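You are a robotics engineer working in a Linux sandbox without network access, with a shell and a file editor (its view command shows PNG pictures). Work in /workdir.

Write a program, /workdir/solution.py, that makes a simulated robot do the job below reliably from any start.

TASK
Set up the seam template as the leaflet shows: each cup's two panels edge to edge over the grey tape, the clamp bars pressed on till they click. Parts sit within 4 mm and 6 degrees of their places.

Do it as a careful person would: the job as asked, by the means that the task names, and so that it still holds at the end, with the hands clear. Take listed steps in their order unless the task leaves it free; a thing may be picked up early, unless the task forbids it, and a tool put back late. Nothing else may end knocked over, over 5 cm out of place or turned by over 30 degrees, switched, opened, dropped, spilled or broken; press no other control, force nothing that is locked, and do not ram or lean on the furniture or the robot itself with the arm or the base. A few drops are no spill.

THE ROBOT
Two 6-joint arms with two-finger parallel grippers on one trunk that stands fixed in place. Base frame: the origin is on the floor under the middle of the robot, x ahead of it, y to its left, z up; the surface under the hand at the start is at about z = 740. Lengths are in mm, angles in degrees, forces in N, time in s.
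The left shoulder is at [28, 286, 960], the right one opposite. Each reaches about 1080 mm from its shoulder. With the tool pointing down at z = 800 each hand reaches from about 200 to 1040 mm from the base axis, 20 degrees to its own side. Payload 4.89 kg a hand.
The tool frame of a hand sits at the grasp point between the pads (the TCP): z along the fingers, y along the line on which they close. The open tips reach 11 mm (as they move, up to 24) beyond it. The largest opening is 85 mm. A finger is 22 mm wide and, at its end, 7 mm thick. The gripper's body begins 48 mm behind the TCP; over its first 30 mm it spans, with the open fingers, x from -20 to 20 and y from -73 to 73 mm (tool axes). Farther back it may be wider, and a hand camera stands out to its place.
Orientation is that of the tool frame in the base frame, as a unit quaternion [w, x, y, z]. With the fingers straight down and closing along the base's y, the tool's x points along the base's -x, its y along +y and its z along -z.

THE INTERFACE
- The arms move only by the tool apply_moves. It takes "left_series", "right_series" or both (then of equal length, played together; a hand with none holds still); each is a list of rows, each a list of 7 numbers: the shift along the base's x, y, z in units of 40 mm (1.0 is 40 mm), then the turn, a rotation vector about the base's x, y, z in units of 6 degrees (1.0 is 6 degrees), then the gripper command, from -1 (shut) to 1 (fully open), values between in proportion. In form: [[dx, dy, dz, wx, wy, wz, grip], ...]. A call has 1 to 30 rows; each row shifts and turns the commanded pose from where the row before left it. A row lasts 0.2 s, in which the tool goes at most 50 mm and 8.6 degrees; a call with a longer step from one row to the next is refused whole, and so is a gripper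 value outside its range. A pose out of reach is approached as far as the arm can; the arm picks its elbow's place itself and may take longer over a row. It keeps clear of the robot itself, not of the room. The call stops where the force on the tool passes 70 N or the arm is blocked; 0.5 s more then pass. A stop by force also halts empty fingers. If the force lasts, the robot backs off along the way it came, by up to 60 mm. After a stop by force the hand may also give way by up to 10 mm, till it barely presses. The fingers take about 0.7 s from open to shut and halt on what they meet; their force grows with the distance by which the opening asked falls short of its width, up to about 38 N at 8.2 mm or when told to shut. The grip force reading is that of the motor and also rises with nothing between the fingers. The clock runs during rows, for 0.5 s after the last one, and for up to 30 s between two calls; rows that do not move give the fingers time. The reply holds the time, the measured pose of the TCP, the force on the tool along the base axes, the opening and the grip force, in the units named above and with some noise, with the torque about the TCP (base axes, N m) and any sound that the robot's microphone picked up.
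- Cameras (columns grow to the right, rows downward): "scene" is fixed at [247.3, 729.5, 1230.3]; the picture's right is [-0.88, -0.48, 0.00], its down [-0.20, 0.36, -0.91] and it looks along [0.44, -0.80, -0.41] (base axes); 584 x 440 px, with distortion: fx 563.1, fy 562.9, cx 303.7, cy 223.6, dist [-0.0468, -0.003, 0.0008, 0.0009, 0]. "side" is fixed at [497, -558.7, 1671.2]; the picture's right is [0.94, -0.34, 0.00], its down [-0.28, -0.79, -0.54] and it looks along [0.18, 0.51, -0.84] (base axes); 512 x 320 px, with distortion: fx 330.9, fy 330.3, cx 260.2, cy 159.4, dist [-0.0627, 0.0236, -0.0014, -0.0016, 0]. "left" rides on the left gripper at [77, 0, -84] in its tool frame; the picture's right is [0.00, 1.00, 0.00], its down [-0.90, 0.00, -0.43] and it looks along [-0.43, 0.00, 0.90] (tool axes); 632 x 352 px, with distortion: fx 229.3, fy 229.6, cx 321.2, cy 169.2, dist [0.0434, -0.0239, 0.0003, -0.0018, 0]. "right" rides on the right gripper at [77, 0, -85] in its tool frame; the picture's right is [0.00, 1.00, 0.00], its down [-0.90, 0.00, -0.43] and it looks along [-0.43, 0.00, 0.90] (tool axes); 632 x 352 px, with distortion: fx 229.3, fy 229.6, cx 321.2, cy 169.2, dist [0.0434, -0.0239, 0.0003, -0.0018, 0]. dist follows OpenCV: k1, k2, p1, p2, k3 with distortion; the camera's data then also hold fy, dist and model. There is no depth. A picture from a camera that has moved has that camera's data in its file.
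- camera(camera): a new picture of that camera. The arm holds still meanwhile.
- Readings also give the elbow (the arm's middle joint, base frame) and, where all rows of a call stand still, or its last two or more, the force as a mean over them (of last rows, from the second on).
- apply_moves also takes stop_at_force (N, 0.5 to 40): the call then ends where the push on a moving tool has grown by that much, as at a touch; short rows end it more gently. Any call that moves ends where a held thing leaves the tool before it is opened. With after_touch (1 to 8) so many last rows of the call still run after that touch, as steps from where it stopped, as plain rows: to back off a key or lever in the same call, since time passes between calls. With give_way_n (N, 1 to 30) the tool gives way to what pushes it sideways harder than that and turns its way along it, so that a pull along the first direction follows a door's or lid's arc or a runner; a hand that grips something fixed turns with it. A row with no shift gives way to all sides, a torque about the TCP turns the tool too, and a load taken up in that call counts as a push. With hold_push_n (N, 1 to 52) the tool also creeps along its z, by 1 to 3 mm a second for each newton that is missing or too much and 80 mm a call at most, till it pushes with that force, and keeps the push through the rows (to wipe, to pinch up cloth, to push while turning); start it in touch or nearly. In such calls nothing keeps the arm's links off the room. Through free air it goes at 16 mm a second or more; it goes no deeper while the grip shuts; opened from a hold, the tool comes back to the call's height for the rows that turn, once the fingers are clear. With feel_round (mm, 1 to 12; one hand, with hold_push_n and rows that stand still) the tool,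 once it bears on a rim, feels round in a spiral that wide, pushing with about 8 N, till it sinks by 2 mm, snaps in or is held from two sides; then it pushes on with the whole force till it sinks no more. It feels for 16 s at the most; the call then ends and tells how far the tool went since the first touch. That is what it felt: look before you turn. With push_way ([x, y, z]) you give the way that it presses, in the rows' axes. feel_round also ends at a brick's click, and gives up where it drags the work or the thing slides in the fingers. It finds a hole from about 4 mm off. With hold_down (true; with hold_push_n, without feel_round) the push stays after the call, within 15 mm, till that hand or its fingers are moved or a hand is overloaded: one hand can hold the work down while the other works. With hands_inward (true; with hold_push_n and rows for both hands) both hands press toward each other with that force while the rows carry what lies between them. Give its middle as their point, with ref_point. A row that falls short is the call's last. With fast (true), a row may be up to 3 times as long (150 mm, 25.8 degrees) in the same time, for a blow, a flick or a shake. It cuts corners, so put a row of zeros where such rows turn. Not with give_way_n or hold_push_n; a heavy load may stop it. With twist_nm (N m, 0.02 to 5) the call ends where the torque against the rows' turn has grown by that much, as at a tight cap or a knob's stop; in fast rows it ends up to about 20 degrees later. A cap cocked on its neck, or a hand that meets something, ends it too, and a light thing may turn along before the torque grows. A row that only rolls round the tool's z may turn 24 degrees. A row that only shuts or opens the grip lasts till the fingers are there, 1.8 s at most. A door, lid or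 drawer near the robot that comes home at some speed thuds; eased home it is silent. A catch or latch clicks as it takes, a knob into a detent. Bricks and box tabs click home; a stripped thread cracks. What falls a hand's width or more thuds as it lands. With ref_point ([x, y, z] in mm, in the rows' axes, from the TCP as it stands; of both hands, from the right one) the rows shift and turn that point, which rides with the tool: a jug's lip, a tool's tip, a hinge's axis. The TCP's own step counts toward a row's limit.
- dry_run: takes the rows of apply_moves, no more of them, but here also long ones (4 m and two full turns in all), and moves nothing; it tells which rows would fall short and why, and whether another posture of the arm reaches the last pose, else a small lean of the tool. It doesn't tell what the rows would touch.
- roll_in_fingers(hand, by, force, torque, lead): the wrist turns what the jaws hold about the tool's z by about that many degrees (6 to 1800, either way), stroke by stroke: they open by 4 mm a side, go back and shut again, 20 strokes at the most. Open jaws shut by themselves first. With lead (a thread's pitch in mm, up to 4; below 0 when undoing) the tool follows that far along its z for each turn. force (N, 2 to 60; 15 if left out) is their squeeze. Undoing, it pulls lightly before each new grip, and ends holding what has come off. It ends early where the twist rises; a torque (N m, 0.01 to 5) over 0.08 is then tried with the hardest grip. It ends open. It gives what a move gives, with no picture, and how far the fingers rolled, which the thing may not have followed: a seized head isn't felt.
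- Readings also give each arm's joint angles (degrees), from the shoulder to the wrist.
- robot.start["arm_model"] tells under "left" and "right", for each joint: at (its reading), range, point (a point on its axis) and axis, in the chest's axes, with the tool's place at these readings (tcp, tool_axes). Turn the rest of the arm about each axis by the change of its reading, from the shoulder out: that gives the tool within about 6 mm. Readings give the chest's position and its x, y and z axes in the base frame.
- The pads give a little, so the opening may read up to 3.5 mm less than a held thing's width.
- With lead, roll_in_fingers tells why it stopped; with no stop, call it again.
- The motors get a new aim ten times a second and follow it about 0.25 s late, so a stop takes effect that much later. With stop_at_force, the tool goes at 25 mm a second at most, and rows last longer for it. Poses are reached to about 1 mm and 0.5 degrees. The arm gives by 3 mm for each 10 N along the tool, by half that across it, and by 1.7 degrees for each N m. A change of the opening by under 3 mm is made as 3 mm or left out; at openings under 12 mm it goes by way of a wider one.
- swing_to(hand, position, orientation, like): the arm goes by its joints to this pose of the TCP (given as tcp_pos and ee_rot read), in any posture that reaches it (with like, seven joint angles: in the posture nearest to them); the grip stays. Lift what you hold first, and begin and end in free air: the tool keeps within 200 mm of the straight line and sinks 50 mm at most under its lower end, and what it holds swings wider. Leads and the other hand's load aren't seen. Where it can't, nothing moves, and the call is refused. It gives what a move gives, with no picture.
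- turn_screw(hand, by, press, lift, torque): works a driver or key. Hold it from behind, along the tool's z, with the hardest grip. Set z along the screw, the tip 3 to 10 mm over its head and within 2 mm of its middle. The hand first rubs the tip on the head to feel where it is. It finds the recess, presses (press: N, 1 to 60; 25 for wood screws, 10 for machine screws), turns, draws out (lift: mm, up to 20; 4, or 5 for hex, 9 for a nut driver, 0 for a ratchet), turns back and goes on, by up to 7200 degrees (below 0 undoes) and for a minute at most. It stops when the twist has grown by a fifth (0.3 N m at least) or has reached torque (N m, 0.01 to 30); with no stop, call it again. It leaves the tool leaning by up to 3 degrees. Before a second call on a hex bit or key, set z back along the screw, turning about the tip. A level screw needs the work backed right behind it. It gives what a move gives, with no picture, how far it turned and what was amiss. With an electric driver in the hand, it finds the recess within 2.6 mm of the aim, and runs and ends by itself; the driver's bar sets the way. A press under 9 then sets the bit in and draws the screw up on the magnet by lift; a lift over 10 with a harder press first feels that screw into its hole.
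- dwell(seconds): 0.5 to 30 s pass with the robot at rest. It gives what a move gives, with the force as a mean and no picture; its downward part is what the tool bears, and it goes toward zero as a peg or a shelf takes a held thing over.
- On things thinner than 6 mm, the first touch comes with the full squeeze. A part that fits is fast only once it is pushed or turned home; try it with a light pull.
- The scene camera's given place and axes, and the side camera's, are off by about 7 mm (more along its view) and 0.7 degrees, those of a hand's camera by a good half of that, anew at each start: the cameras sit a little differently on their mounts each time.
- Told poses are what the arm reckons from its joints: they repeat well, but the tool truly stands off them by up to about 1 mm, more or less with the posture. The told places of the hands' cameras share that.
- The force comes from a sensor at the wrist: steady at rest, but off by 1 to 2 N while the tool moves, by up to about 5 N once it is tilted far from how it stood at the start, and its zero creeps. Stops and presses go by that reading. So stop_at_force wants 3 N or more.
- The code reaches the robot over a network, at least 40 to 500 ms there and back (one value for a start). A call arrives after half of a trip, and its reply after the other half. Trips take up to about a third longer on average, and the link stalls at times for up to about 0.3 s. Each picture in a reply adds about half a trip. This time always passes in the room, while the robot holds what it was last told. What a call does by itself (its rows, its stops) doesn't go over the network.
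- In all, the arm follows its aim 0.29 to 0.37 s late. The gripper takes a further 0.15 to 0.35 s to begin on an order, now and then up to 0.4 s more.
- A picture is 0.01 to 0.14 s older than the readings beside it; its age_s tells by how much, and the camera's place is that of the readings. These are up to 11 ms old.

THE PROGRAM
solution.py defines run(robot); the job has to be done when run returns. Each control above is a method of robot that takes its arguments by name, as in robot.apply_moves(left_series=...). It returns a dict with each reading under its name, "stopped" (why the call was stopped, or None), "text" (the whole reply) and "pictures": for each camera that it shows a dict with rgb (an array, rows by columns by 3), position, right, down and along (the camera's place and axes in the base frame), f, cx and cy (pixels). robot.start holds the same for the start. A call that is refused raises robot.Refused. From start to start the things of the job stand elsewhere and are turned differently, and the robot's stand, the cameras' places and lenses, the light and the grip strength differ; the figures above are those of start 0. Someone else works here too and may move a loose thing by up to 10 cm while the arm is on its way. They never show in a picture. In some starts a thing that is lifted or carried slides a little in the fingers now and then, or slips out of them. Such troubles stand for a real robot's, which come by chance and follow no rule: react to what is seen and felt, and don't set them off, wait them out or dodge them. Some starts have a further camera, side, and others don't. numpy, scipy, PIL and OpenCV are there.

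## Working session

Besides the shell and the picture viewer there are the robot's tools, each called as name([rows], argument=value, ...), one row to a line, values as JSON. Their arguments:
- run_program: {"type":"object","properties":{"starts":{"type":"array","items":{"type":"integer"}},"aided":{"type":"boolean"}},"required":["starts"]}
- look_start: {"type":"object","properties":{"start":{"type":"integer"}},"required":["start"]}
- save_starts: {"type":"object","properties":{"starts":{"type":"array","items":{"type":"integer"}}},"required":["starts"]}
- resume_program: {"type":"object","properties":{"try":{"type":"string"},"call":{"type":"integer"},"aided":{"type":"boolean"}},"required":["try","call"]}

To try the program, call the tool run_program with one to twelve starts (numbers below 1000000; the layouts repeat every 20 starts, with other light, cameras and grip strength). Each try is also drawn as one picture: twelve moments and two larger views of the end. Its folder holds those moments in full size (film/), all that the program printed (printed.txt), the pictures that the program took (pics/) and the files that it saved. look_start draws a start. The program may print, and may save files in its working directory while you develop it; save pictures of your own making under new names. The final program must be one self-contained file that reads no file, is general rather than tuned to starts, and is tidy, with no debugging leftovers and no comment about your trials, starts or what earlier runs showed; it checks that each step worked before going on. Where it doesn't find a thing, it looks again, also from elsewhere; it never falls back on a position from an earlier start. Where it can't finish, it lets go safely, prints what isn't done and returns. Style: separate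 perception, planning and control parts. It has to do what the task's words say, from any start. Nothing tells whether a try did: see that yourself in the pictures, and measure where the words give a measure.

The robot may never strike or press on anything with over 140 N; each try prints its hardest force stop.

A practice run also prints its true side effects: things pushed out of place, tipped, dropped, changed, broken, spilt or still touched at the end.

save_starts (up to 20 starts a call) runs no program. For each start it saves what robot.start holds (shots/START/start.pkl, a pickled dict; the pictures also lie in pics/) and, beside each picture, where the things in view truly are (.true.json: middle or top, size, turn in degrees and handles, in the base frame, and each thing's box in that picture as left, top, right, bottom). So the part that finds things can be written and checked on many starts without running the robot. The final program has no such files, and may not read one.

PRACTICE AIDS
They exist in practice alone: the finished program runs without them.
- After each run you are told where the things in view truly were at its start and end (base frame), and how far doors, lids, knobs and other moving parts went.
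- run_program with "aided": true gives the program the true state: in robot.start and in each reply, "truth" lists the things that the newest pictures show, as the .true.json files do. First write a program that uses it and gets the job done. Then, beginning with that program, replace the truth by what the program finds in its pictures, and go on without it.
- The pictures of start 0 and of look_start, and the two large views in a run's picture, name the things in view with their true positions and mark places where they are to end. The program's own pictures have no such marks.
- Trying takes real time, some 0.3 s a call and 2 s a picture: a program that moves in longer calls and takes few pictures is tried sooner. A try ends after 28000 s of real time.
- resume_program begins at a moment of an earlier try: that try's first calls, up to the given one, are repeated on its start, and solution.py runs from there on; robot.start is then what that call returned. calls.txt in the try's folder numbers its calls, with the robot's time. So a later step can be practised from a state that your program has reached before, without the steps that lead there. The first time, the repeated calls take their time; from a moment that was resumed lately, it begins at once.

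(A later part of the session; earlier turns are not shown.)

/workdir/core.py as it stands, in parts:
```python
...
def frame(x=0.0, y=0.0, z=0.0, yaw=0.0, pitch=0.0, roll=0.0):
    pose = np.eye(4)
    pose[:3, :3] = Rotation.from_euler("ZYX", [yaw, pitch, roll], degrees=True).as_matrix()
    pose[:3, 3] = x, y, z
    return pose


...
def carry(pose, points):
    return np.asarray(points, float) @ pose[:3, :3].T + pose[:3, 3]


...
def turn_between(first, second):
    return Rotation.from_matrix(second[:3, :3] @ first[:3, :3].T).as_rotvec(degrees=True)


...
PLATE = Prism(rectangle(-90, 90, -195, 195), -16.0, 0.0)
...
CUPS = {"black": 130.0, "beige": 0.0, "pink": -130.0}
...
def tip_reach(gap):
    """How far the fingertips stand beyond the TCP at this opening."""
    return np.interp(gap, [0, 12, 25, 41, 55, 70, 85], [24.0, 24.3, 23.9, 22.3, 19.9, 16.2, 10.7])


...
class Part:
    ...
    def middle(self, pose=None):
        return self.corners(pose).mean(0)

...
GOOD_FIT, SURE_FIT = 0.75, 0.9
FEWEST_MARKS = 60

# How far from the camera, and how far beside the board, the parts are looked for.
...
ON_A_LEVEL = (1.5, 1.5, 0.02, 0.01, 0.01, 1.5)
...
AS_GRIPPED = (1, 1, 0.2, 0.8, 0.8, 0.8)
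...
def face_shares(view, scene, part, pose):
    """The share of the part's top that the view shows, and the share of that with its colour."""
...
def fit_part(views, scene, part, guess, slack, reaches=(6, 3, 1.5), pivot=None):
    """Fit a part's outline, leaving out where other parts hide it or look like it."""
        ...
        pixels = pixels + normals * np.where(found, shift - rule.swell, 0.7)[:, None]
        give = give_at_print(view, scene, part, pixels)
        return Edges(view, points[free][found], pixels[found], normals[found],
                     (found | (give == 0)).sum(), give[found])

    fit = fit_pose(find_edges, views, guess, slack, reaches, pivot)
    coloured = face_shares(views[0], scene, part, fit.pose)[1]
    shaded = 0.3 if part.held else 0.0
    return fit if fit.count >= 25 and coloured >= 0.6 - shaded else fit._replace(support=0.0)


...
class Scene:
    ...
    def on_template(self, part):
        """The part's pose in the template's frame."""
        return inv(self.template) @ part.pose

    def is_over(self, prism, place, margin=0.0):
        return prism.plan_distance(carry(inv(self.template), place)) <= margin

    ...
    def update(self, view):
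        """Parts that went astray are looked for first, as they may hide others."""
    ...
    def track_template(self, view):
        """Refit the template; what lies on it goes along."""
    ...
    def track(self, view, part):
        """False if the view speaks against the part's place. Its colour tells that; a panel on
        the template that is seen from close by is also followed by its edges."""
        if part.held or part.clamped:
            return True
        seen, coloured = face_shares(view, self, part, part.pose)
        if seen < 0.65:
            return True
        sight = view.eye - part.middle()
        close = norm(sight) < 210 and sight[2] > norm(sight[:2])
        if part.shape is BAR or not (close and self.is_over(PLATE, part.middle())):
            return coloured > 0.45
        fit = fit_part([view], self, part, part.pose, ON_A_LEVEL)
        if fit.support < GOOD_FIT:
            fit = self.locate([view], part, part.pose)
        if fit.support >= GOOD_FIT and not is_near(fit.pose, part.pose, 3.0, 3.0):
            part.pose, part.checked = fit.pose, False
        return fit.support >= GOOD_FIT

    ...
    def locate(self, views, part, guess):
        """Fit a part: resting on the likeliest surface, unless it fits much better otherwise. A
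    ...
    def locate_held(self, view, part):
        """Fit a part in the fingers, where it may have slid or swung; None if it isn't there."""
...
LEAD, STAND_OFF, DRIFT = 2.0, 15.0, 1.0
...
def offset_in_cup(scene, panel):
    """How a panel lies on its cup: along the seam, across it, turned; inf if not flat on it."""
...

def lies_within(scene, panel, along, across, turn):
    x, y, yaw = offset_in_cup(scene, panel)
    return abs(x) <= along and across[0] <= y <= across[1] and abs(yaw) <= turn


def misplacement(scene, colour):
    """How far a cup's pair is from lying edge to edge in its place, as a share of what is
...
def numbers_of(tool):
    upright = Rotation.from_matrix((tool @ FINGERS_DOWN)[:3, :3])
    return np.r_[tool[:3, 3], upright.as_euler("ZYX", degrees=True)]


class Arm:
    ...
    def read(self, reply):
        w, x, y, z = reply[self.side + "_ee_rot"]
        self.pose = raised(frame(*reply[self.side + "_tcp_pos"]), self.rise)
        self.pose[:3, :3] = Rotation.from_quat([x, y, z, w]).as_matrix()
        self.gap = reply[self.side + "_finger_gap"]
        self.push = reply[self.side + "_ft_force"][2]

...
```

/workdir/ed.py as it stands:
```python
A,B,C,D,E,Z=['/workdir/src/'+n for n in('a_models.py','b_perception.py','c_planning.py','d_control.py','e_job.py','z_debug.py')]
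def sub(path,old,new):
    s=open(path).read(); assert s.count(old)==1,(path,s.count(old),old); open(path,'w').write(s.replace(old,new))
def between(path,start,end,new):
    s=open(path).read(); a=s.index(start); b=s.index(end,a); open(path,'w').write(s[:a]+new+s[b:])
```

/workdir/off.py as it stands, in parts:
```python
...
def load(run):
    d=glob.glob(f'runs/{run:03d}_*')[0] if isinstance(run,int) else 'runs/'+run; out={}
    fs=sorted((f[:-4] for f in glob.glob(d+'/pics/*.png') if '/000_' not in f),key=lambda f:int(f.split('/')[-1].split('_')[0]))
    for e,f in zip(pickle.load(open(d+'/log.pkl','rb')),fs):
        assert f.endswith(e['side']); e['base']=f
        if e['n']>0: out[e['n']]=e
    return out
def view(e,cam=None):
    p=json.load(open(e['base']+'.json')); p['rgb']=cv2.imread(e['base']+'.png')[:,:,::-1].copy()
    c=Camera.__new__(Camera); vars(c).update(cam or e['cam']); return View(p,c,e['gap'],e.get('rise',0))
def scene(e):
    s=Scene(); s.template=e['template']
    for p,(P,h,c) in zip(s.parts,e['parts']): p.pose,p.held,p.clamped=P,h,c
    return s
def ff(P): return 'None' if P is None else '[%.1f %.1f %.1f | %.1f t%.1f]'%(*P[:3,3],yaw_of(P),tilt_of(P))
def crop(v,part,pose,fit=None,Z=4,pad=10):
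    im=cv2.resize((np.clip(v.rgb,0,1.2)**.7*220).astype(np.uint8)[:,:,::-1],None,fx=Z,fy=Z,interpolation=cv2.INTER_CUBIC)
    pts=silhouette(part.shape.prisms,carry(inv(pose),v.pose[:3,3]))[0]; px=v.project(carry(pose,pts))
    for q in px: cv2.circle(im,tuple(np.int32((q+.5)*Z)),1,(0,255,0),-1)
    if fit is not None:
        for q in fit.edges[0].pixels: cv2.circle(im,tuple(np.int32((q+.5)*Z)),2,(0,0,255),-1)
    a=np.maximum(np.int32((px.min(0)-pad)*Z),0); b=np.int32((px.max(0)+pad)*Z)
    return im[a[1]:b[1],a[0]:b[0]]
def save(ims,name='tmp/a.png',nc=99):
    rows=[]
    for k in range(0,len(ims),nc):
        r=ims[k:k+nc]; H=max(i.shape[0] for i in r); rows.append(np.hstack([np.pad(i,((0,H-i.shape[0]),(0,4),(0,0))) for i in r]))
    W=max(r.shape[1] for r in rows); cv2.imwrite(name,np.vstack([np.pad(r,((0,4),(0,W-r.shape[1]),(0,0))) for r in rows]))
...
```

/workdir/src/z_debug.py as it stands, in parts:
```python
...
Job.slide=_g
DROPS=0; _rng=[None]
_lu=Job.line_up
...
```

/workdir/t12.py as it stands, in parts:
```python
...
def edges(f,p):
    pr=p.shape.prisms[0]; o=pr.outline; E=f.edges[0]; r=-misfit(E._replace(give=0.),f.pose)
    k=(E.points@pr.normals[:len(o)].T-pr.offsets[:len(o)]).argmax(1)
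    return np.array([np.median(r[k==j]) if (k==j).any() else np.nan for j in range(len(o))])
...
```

View /workdir/tmp/a.png

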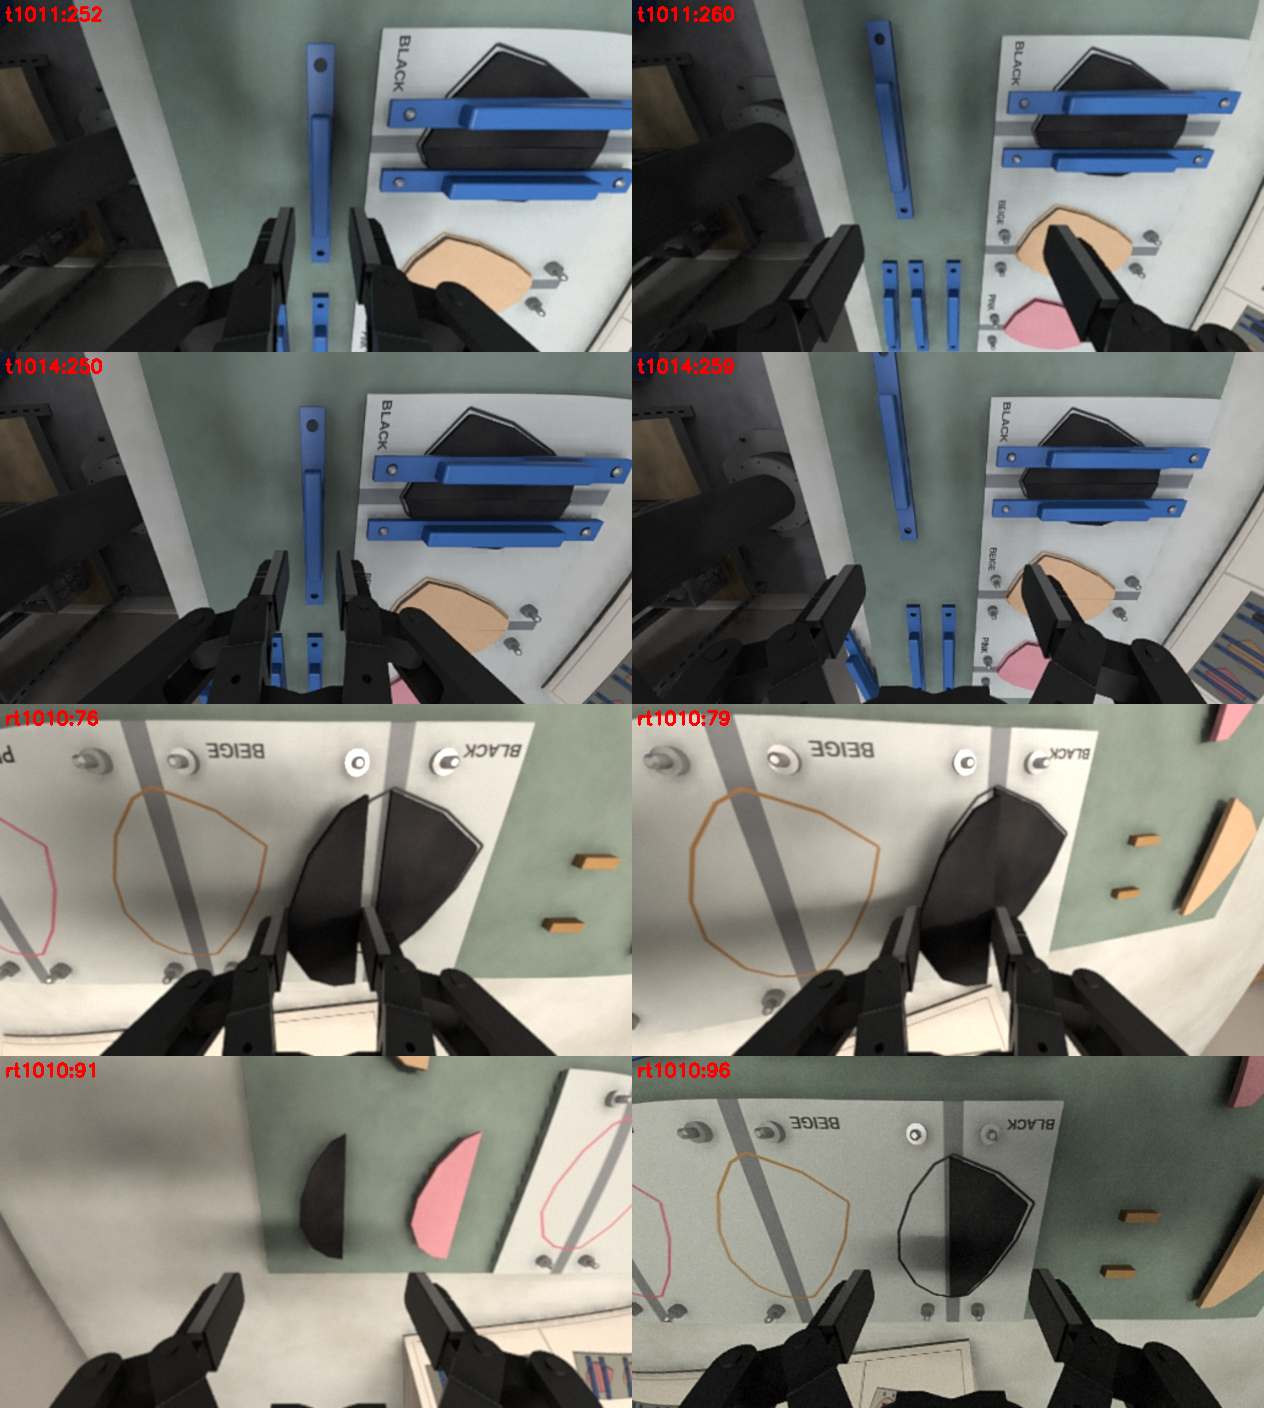

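```bash
cd /workdir && cat > t33.py <<'EOF'
from off import *
L=load('026_start1010')
e=[e for e in L.values() if e['parts'][1][1]][0]
print(e['n'],e['base'],'gap',e['gap'])
ims=[]
for base in (e['base'],'runs/025_start1010/pics/076_right','runs/025_start1010/pics/079_right'):
    e2=dict(e,base=base); v=view(e2); s=scene(e2); p=s.parts[1]; p.pose=v.tool@e['hold']
    print(base,'tool',numbers_of(v.tool))
    pivot = v.tool @ frame(z=tip_reach(v.gap) - 3)
    f=fit_part([v], s, p, p.pose, AS_GRIPPED, (4, 2.5, 1.5), pivot); print(' as gripped',f.support,f.count,(inv(p.pose)@f.pose)[:3,3],turn_between(p.pose,f.pose))
    ims.append(crop(v,p,f.pose,f,Z=3))
    P=s.locate_held(v,p)
    if P is not None: print(' held',(inv(p.pose)@P)[:3,3],turn_between(p.pose,P)); ims.append(crop(v,p,P,Z=3))
save(ims)
EOF
python t33.py
```

```text
58 runs/026_start1010/pics/075_right gap 41.2
runs/026_start1010/pics/075_right tool [794.61 100.04 804.81   0.32  -0.08   0.07]
 as gripped 1.0 96 [ 0.48 -1.18 -0.55] [-1.8  -0.08 -0.92]
 held [ 0.48 -1.18 -0.55] [-1.8  -0.08 -0.92]
runs/025_start1010/pics/076_right tool [793.73  96.99 804.45  -0.02   0.11   0.08]
 as gripped 0.3473684210526316 95 [ 0.38 -1.28 -0.35] [-0.47 -0.61 -0.62]
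 held [ 1.98 -2.78 -3.07] [-14.43  -1.24   0.33]
runs/025_start1010/pics/079_right tool [794.83  95.38 811.27   0.25   1.09  14.29]
 as gripped 0.48484848484848486 66 [ 0.4  -1.11 -0.23] [-0.28 -0.34 -0.71]
 held [ 0.86 -2.31 -0.56] [-11.41  -0.18   0.04]
```

View /workdir/tmp/a.png

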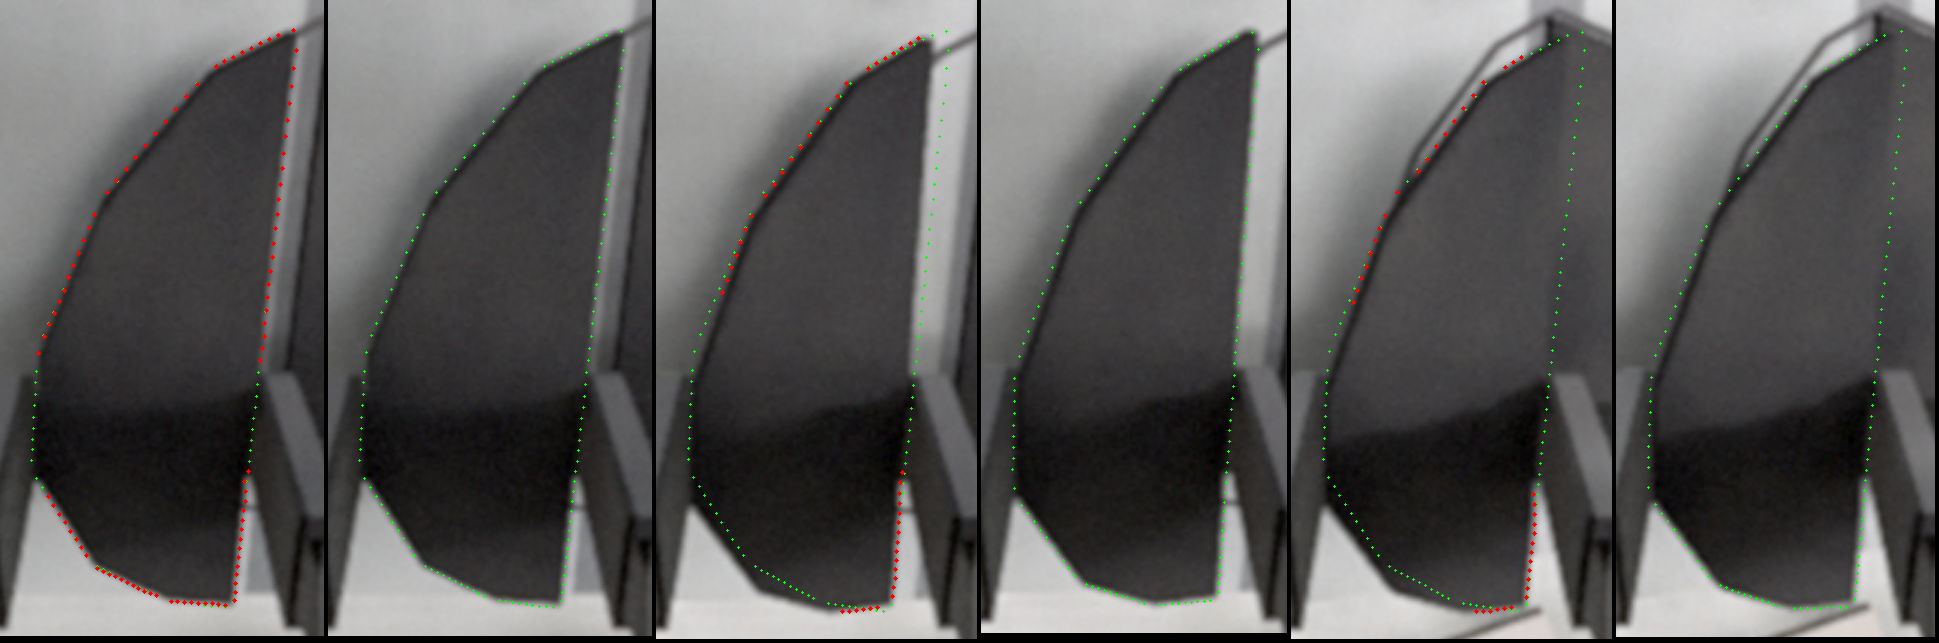

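```bash
cd /workdir && grep -c "have moved" runs/0{11,19,20,22,26}_*/trace.txt | grep -v ':0'; echo; cat runs/0{11,19,20,22,26}_*/trace.txt | grep -c "^> thread"; cat > t34.py <<'EOF'
from off import *
import collections, multiprocessing as mp, os
def work(d):
    L=load(os.path.basename(d)); out=[]
    for n,e in L.items():
        if e['template'] is None or not e['truth']: continue
        s=scene(e); held=[b for b in s.bars if b.held]
        if not held: continue
        v=view(e); b=held[0]; b.pose=v.tool@e['hold']
        P=s.locate_held(v,b)
        if P is None: continue
        b.pose=P
        if not s.is_over(PLATE,b.middle()): continue
        cup=min(CUPS,key=lambda c:abs(CUPS[c]-s.on_template(b)[1,3]))
        before=misplacement(s,cup)
        s.track_template(v); info=[]
        for p in s.pairs[cup]:
            if p.pose is None or p.clamped: continue
            seen,col=face_shares(v,s,p,p.pose); f=fit_part([v],s,p,p.pose,ON_A_LEVEL); info.append((p.shape.name[:4],round(seen,2),round(col,2),round(f.support,2),int(f.count)))
        s.update(v)
        out.append((os.path.basename(d),n,cup,round(before,2),round(misplacement(s,cup),2),info))
    return out
if __name__=='__main__':
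    rows=[]
    with mp.Pool(2) as pool:
        for out in pool.map(work,sorted(glob.glob('runs/011_*')+glob.glob('runs/026_*')+glob.glob('runs/022_*'))): rows+=out
    pickle.dump(rows,open('tmp/t34.pkl','wb'))
    print(len(rows),'views; alarms',sum(r[4]>1 for r in rows))
    for r in rows:
        if r[4]>1 or any(i[1]>=0.65 and i[3]<0.75 for i in r[5]): print(r)
    a=np.array([i[1:] for r in rows for i in r[5]]); print('judged',(a[:,0]>=0.65).sum(),'of',len(a),'counts',np.percentile(a[a[:,0]>=0.65,3],[0,10,50,90]))
EOF
time python t34.py
```

```text
runs/019_start40/trace.txt:1
runs/019_start46/trace.txt:1
runs/026_start1012/trace.txt:1

232
151 views; alarms 1
('011_start10', 240, 'pink', np.float64(0.51), np.float64(0.51), [('wide', np.float64(0.25), np.float64(0.99), 0.0, 12), ('slim', np.float64(0.92), np.float64(0.99), 0.0, 24)])
('011_start11', 248, 'beige', np.float64(0.43), np.float64(0.43), [('wide', np.float64(0.32), np.float64(0.93), np.float64(1.0), 27), ('slim', np.float64(0.92), np.float64(1.0), 0.0, 16)])
('011_start11', 283, 'pink', np.float64(0.37), np.float64(0.37), [('wide', np.float64(0.24), np.float64(0.99), np.float64(1.0), 25), ('slim', np.float64(0.96), np.float64(1.0), 0.0, 22)])
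('011_start7', 320, 'beige', np.float64(0.56), np.float64(0.56), [('wide', np.float64(0.31), np.float64(0.87), np.float64(1.0), 28), ('slim', np.float64(0.92), np.float64(0.99), 0.0, 1)])
('011_start7', 354, 'pink', np.float64(0.32), np.float64(0.32), [('wide', np.float64(0.24), np.float64(1.0), 0.0, 16), ('slim', np.float64(0.93), np.float64(1.0), 0.0, 16)])
('011_start9', 243, 'pink', np.float64(0.28), np.float64(0.28), [('wide', np.float64(0.29), np.float64(0.98), 0.0, 24), ('slim', np.float64(0.92), np.float64(0.99), 0.0, 16)])
('022_start60', 463, 'beige', np.float64(0.21), np.float64(0.21), [('wide', np.float64(0.24), np.float64(0.95), np.float64(1.0), 26), ('slim', np.float64(0.94), np.float64(1.0), 0.0, 23)])
('022_start61', 508, 'pink', np.float64(0.44), np.float64(0.44), [('wide', np.float64(0.18), np.float64(1.0), 0.0, 14), ('slim', np.float64(0.86), np.float64(1.0), 0.0, 23)])
('022_start62', 500, 'pink', np.float64(0.35), np.float64(0.35), [('wide', np.float64(0.29), np.float64(0.96), 0.0, 17), ('slim', np.float64(0.93), np.float64(0.98), 0.0, 23)])
('022_start63', 306, 'beige', np.float64(0.51), np.float64(0.51), [('wide', np.float64(0.25), np.float64(0.92), 0.0, 11), ('slim', np.float64(0.9), np.float64(0.99), 0.0, 13)])
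('022_start65', 551, 'pink', np.float64(0.33), np.float64(0.33), [('wide', np.float64(0.31), np.float64(1.0), 0.0, 19), ('slim', np.float64(0.92), np.float64(0.99), 0.0, 18)])
('022_start66', 313, 'pink', np.float64(0.48), inf, [('wide', np.float64(0.29), np.float64(0.97), 0.0, 5), ('slim', np.float64(0.93), np.float64(0.99), 0.0, 24)])
('026_start1012', 173, 'black', np.float64(0.38), np.float64(0.38), [('wide', np.float64(0.27), np.float64(0.89), 0.0, 22), ('slim', np.float64(0.91), np.float64(1.0), 0.0, 23)])
('026_start1012', 207, 'beige', np.float64(0.3), np.float64(0.3), [('wide', np.float64(0.24), np.float64(0.96), 0.0, 15), ('slim', np.float64(0.91), np.float64(1.0), 0.0, 24)])
('026_start1012', 229, 'beige', np.float64(0.43), np.float64(0.43), [('wide', np.float64(0.24), np.float64(0.95), 0.0, 12), ('slim', np.float64(0.92), np.float64(1.0), 0.0, 22)])
judged 76 of 227 counts [ 1.  22.5 31.  39.5]
real	0m32.088s
user	1m1.042s
sys	0m0.450s
```

```bash
cd /workdir && grep -E "held .*slim|locate .* slim|^> (push|set_down)" runs/026_start1016/trace.txt | sed 's/ panel//' | cut -c1-170; python t30.py 026
```

```text
> set_down
    locate black slim 1 [795.7 -343.0 756.0 | 0.0 t0.0] on T [9.0 -349.5 -0.0 | -0.2 t0.0] sup 0.97/116 err [0.7 1.5 0.5] yaw 0.0 tilt 0
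    held black slim ('change [0.2 1.3 0.6] [1.7 0.6 0.4]', 'err [ 0.8  2.6 -0.7] yaw -0.3 tilt 1')
> set_down
    locate black slim 1 [782.8 119.7 756.0 | 0.2 t0.0] on T [-2.4 115.0 -0.0 | 0.1 t0.0] sup 0.99/115 err [-0.2  0.2  0.5] yaw 0.2 tilt 0
    locate black slim 1 [782.5 119.5 756.0 | 0.2 t0.0] on T [-2.6 114.9 -0.0 | 0.1 t0.0] sup 0.99/116 err [-0.4  0.   0.5] yaw 0.2 tilt 0
    held black slim ('change [ 0.  -0.2  0.4] [0.9 0.4 0.4]', 'err [ 0.2 -0.6  0.6] yaw 0.6 tilt 0')
> set_down
    locate black slim 1 [783.8 120.2 756.0 | 0.4 t0.0] on T [-1.4 115.5 -0.0 | 0.2 t0.0] sup 0.98/116 err [-0.  -0.3  0.5] yaw 0.4 tilt 0
> push_seam_shut black
    locate black slim 1 [785.2 135.5 756.0 | 0.7 t0.0] on T [0.1 130.7 -0.0 | 0.6 t0.0] sup 1.00/63 err [-0.5  0.   0.5] yaw 0.7 tilt 0
> set_down
    locate beige slim 1 [640.4 -293.1 756.0 | 0.0 t0.0] on T [-145.5 -299.6 -0.0 | -0.1 t0.0] sup 1.00/114 err [0.4 1.4 0.5] yaw 0.0 tilt 0
    held beige slim ('change [3.1 0.4 0.4] [ 2.1 -0.6  0.8]', 'err [ 0.   1.5 -0.4] yaw 0.2 tilt 2')
> set_down
    locate beige slim 1 [783.5 -8.4 756.0 | 0.2 t0.0] on T [-1.9 -14.6 -0.0 | 0.2 t0.0] sup 1.00/114 err [-0.5  1.1  0.5] yaw 0.2 tilt 0
> push_seam_shut beige
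    locate beige slim 1 [785.1 7.7 756.0 | 0.4 t0.0] on T [-0.6 1.7 -0.0 | 0.3 t0.0] sup 1.00/53 err [0.2 2.2 0.5] yaw 0.4 tilt 0
> set_down
    locate pink slim 1 [795.5 -243.4 756.0 | 0.0 t0.0] on T [9.6 -249.6 -0.0 | -0.1 t0.0] sup 1.00/114 err [0.5 1.1 0.5] yaw 0.0 tilt 0
    held pink slim ('change [0.8 0.4 0.3] [ 1.4 -0.1 -0.2]', 'err [ 0.6  1.2 -1. ] yaw -0.3 tilt 1')
> set_down
    locate pink slim 1 [783.8 -138.6 756.0 | 0.4 t0.0] on T [-2.1 -144.8 -0.0 | 0.3 t0.0] sup 0.97/114 err [-0.1  0.9  0.5] yaw 0.4 tilt 0
> push_seam_shut pink
    locate pink slim 1 [781.2 -120.1 761.0 | -0.6 t0.0] on T [-4.6 -126.2 5.0 | -0.7 t0.0] sup 0.72/29 err [-4.   4.4  5.5] yaw -0.6 tilt 0
    locate pink slim 1 [782.9 -124.8 756.0 | 0.1 t0.0] on T [-3.0 -130.9 -0.0 | 0.1 t0.0] sup 1.00/58 err [-2.  -0.3  0.5] yaw 0.1 tilt 0
    locate pink slim 1 [785.1 -137.9 756.0 | 0.2 t0.0] on T [-0.9 -143.7 -0.0 | 0.2 t0.0] sup 0.99/113 err [0.2 0.6 0.5] yaw 0.2 tilt 0
    locate pink slim 1 [785.1 -137.8 756.0 | 0.2 t0.0] on T [-0.8 -143.8 -0.0 | 0.2 t0.0] sup 0.98/113 err [0.2 0.7 0.5] yaw 0.2 tilt 0
    held pink slim ('change [ 0.5 -0.   0.3] [1.1 0.5 0.4]', 'err [ 0.6  0.5 -0.5] yaw -0.2 tilt 0')
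> set_down
    locate pink slim 1 [784.1 -138.7 756.0 | 0.2 t0.0] on T [-1.6 -144.7 -0.0 | 0.2 t0.0] sup 0.99/114 err [0.1 0.8 0.5] yaw 0.2 tilt 0
> push_seam_shut pink
    locate pink slim 1 [785.3 -121.6 756.0 | 0.4 t0.0] on T [-0.6 -127.7 -0.0 | 0.3 t0.0] sup 0.98/55 err [0.4 1.9 0.5] yaw 0.4 tilt 0
026
('beige', 'slim', 'push_seam_shut') 5 est [-0.1  0.7] [0.5 1.1] true [ 0.7 -0.1] [0.5 1. ] true-est [ 0.7 -0.8] [0.1 0.2] max 1.3
('beige', 'slim', 'set_down') 5 est [ -1.6 -15. ] [0.3 0.4] true [ -1.1 -15.1] [0.1 0.5] true-est [ 0.5 -0.1] [0.3 0.3] max 1.3
('beige', 'wide', 'push_seam_shut') 5 est [ 0.6 -0.6] [0.6 1.2] true [ 0.9 -0.3] [0.8 1.2] true-est [0.3 0.3] [0.4 0.3] max 2.2
('beige', 'wide', 'set_down') 11 est [ 0.7 -2.2] [0.5 0.3] true [ 0.8 -2.3] [0.7 0.4] true-est [ 0.1 -0.1] [0.4 0.3] max 1.9
('black', 'slim', 'push_seam_shut') 5 est [-0.2  0.5] [0.6 0.5] true [ 0.5 -0.1] [0.5 0.5] true-est [ 0.7 -0.6] [0.2 0.3] max 1.0
('black', 'slim', 'set_down') 7 est [ -1.5 -12.5] [0.6 5.7] true [ -1.1 -12.8] [0.5 5.5] true-est [ 0.4 -0.2] [0.4 0.4] max 2.0
('black', 'wide', 'push_seam_shut') 5 est [-0.6 -0.4] [0.3 0.5] true [-0.4 -0.1] [0.6 0.5] true-est [0.2 0.3] [0.4 0.3] max 1.0
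('black', 'wide', 'set_down') 12 est [-0.8 -2.1] [0.4 0.8] true [-0.5 -2.2] [0.5 0.8] true-est [ 0.3 -0.1] [0.4 0.2] max 1.1
('pink', 'slim', 'push_seam_shut') 7 est [-1.4  1.7] [1.6 1.3] true [-0.1  1.1] [0.1 0.5] true-est [ 1.3 -0.6] [1.7 1.3] max 0.3
('pink', 'slim', 'set_down') 8 est [ -1.8 -14.4] [0.4 0.4] true [ -1.2 -14.4] [0.4 0.3] true-est [0.6 0.1] [0.2 0.3] max 2.2
('pink', 'wide', 'push_seam_shut') 6 est [0.7 0.2] [0.3 0.8] true [0.7 1. ] [0.4 0.8] true-est [0.  0.8] [0.5 0.2] max 1.2
('pink', 'wide', 'set_down') 14 est [ 0.2 -1.9] [0.9 0.7] true [ 0.4 -2. ] [1.  0.6] true-est [ 0.2 -0.1] [0.2 0.2] max 1.9
```

```bash
cd /workdir && grep -n -B3 -A6 "on T \[-4.6 -126.2" runs/026_start1016/trace.txt | cut -c1-190; cat > t35.py <<'EOF'
from off import *
L=load('026_start1016')
import re
tr=open('runs/026_start1016/trace.txt').read().split('on T [-4.6 -126.2')[0]
n=int(re.findall(r'#(\d+) picture',tr)[-1]); e=L[n]; v=view(e); s=scene(e); s.track_template(v); p=s.parts[5]
print(n,ff(s.on_template(p)),ff(s.on_template(s.parts[4])))
ims=[]
for g in (p.pose, s.template@frame(-3,-130.9), s.template@frame(0,-129.5)):
    f=fit_part([v],s,p,g,ON_A_LEVEL); print(ff(inv(s.template)@f.pose),f.support,f.count,len(f.edges[0].points)); ims.append(crop(v,p,f.pose,f,Z=5,pad=16))
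save(ims)
EOF
python t35.py
```

```text
292-  #175 364s r n6 g- [791.0, -190.2, 806.2] F [-0.6, 1.1, 0.0] gap 0.0   
293-  #176 366s r n5 g- [785.2, -123.9, 822.0] F [-0.7, 0.8, 0.0] gap 85.1   
294-  #177 picture right
295:    locate pink slim panel 1 [781.2 -120.1 761.0 | -0.6 t0.0] on T [-4.6 -126.2 5.0 | -0.7 t0.0] sup 0.72/29 err [-4.   4.4  5.5] yaw -0.6 tilt 0
296-    update 0.9s template [785.7 6.1 756.0 | 0.1 t0.0]
297-      * 5 pink slim panel [785.9 -123.6 756.0 | 0.1 t0.0] -> [783.0 -124.9 755.8 | 0.1 t0.1] err [-2.  -0.4  0.3] yaw 0.1 tilt 0
298-    locate pink wide panel 1 [786.2 -125.2 756.0 | 0.5 t0.0] on T [0.3 -131.3 -0.0 | 0.4 t0.0] sup 1.00/53 err [-0.   0.3  0.5] yaw 0.5 tilt 0
299-    locate pink slim panel 1 [782.9 -124.8 756.0 | 0.1 t0.0] on T [-3.0 -130.9 -0.0 | 0.1 t0.0] sup 1.00/58 err [-2.  -0.3  0.5] yaw 0.1 tilt 0
300-> fetch pink slim panel [-1.0 -145.0 0.0 | 0.0 t0.0]
301-> clear_way pink slim panel [-1.0 -145.0 0.0 | 0.0 t0.0]
177 [0.0 -129.7 0.0 | -0.0 t0.0] [0.0 -129.7 0.0 | -0.0 t0.0]
[-0.6 -128.4 -0.0 | -0.5 t0.0] 0.5909090909090909 44 26
[-3.0 -130.9 0.0 | -0.0 t0.0] 1.0 59 59
[-0.6 -128.3 -0.0 | -0.4 t0.0] 0.5909090909090909 44 26
```

View /workdir/tmp/a.png

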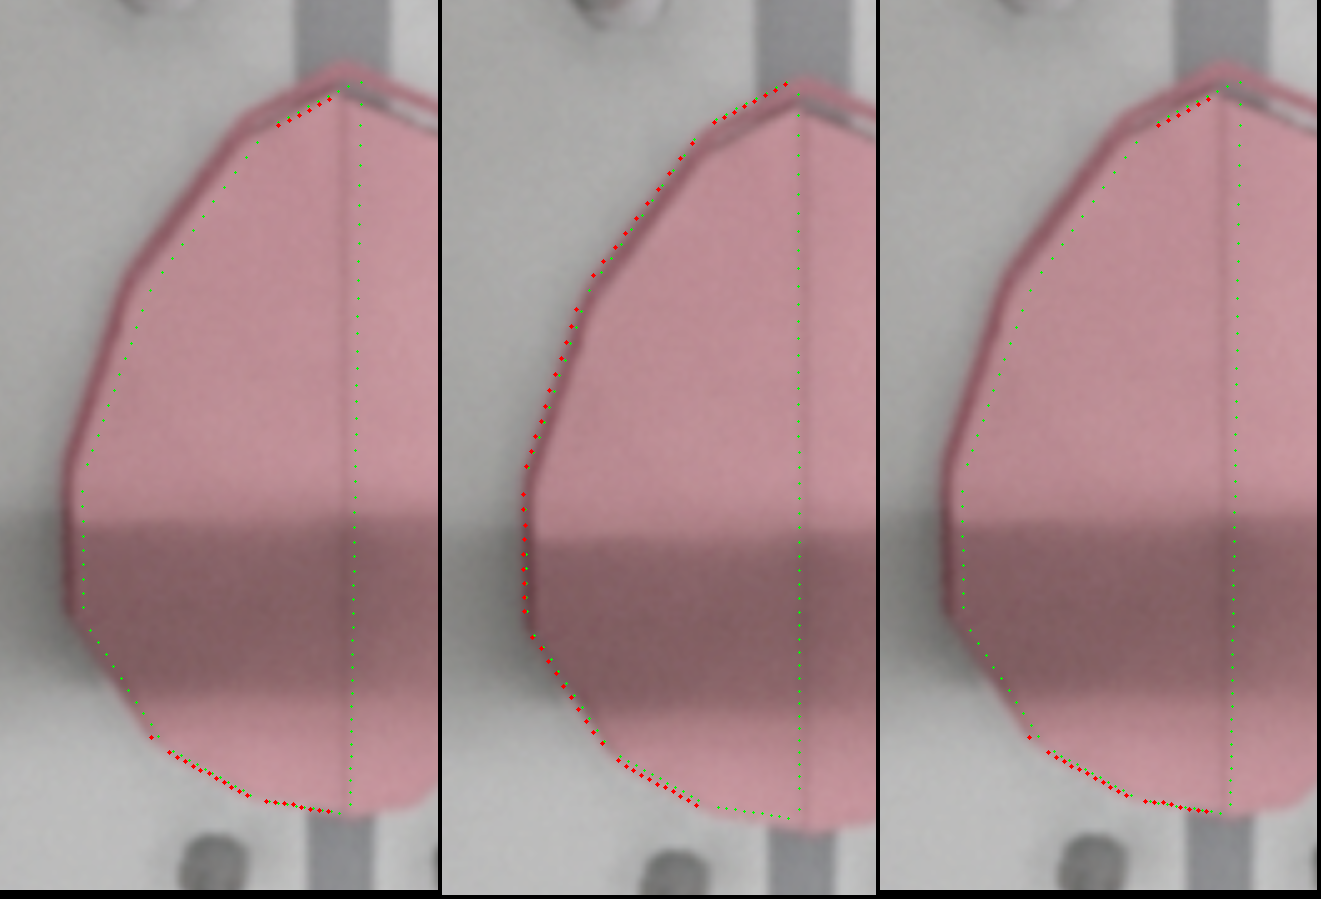

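```bash
cd /workdir && python - <<'EOF'
from ed import *
sub(B, "FEWEST_MARKS = 60\n", "FEWEST_MARKS, FEWEST_EDGES = 60, 25\n")
sub(B, '''    return fit if fit.count >= 25 and coloured >= 0.6 - shaded else fit._replace(support=0.0)
''', '''    if fit.count < FEWEST_EDGES or coloured < 0.6 - shaded:
        return fit._replace(support=0.0)
    return fit
''')
sub(B, '''        the template that is seen from close by is also followed by its edges."""''',
       '''        the template is also followed by its edges where enough of them show from close by."""''')
sub(B, '''        fit = fit_part([view], self, part, part.pose, ON_A_LEVEL)
        if fit.support < GOOD_FIT:
            fit = self.locate([view], part, part.pose)
''', '''        fit = fit_part([view], self, part, part.pose, ON_A_LEVEL)
        if fit.count < FEWEST_EDGES and coloured > 0.95:
            return True
        if fit.support < GOOD_FIT:
            fit = self.locate([view], part, part.pose)
''')
sub(C, '''def lies_within(scene, panel, along, across, turn):
    x, y, yaw = offset_in_cup(scene, panel)
    return abs(x) <= along and across[0] <= y <= across[1] and abs(yaw) <= turn
''', '''def lies_within(scene, panel, along, across, turn):
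    """Whether a panel lies within these bounds, allowing for its drift in the push to come."""
    x, y, yaw = offset_in_cup(scene, panel)
    return (across[0] <= y <= across[1] and abs(yaw) <= turn
            and abs(x - DRIFT * y / STAND_OFF) <= along)
''')
EOF
sed -i 's/^DROPS=0;/DROPS=7;/' src/z_debug.py && ./build.sh && python t34.py | head -1 && cat > t36.py <<'EOF'
# would a panel that has truly been shifted still be noticed in the view with the held bar?
from off import *
import multiprocessing as mp, os, collections
def work(d):
    L=load(os.path.basename(d)); out=[]; rng=np.random.default_rng(1)
    for n,e in L.items():
        if e['template'] is None: continue
        s=scene(e); held=[b for b in s.bars if b.held]
        if not held: continue
        v=view(e); b=held[0]; b.pose=v.tool@e['hold']
        if not s.is_over(PLATE,b.middle()): continue
        cup=min(CUPS,key=lambda c:abs(CUPS[c]-s.on_template(b)[1,3])); p=s.pairs[cup][1]
        if p.pose is None or p.clamped or face_shares(v,s,p,p.pose)[0]<0.65: continue
        keep=p.pose
        for dist in (6,12,25):
            a=rng.uniform(0,360); p.pose=frame(*carry(frame(yaw=a),(dist,0,0)))@keep; was=p.pose
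            ok=s.track(v,p); out.append((dist,not ok or p.pose is not was))
    return out
if __name__=='__main__':
    with mp.Pool(2) as pool: rows=sum(pool.map(work,sorted(glob.glob('runs/011_*'))),[])
    print(sorted(collections.Counter(rows).items()))
EOF
python t36.py
```

```text
1896 core.py
151 views; alarms 0
[((6, False), 9), ((6, True), 27), ((12, True), 36), ((25, False), 12), ((25, True), 24)]
```

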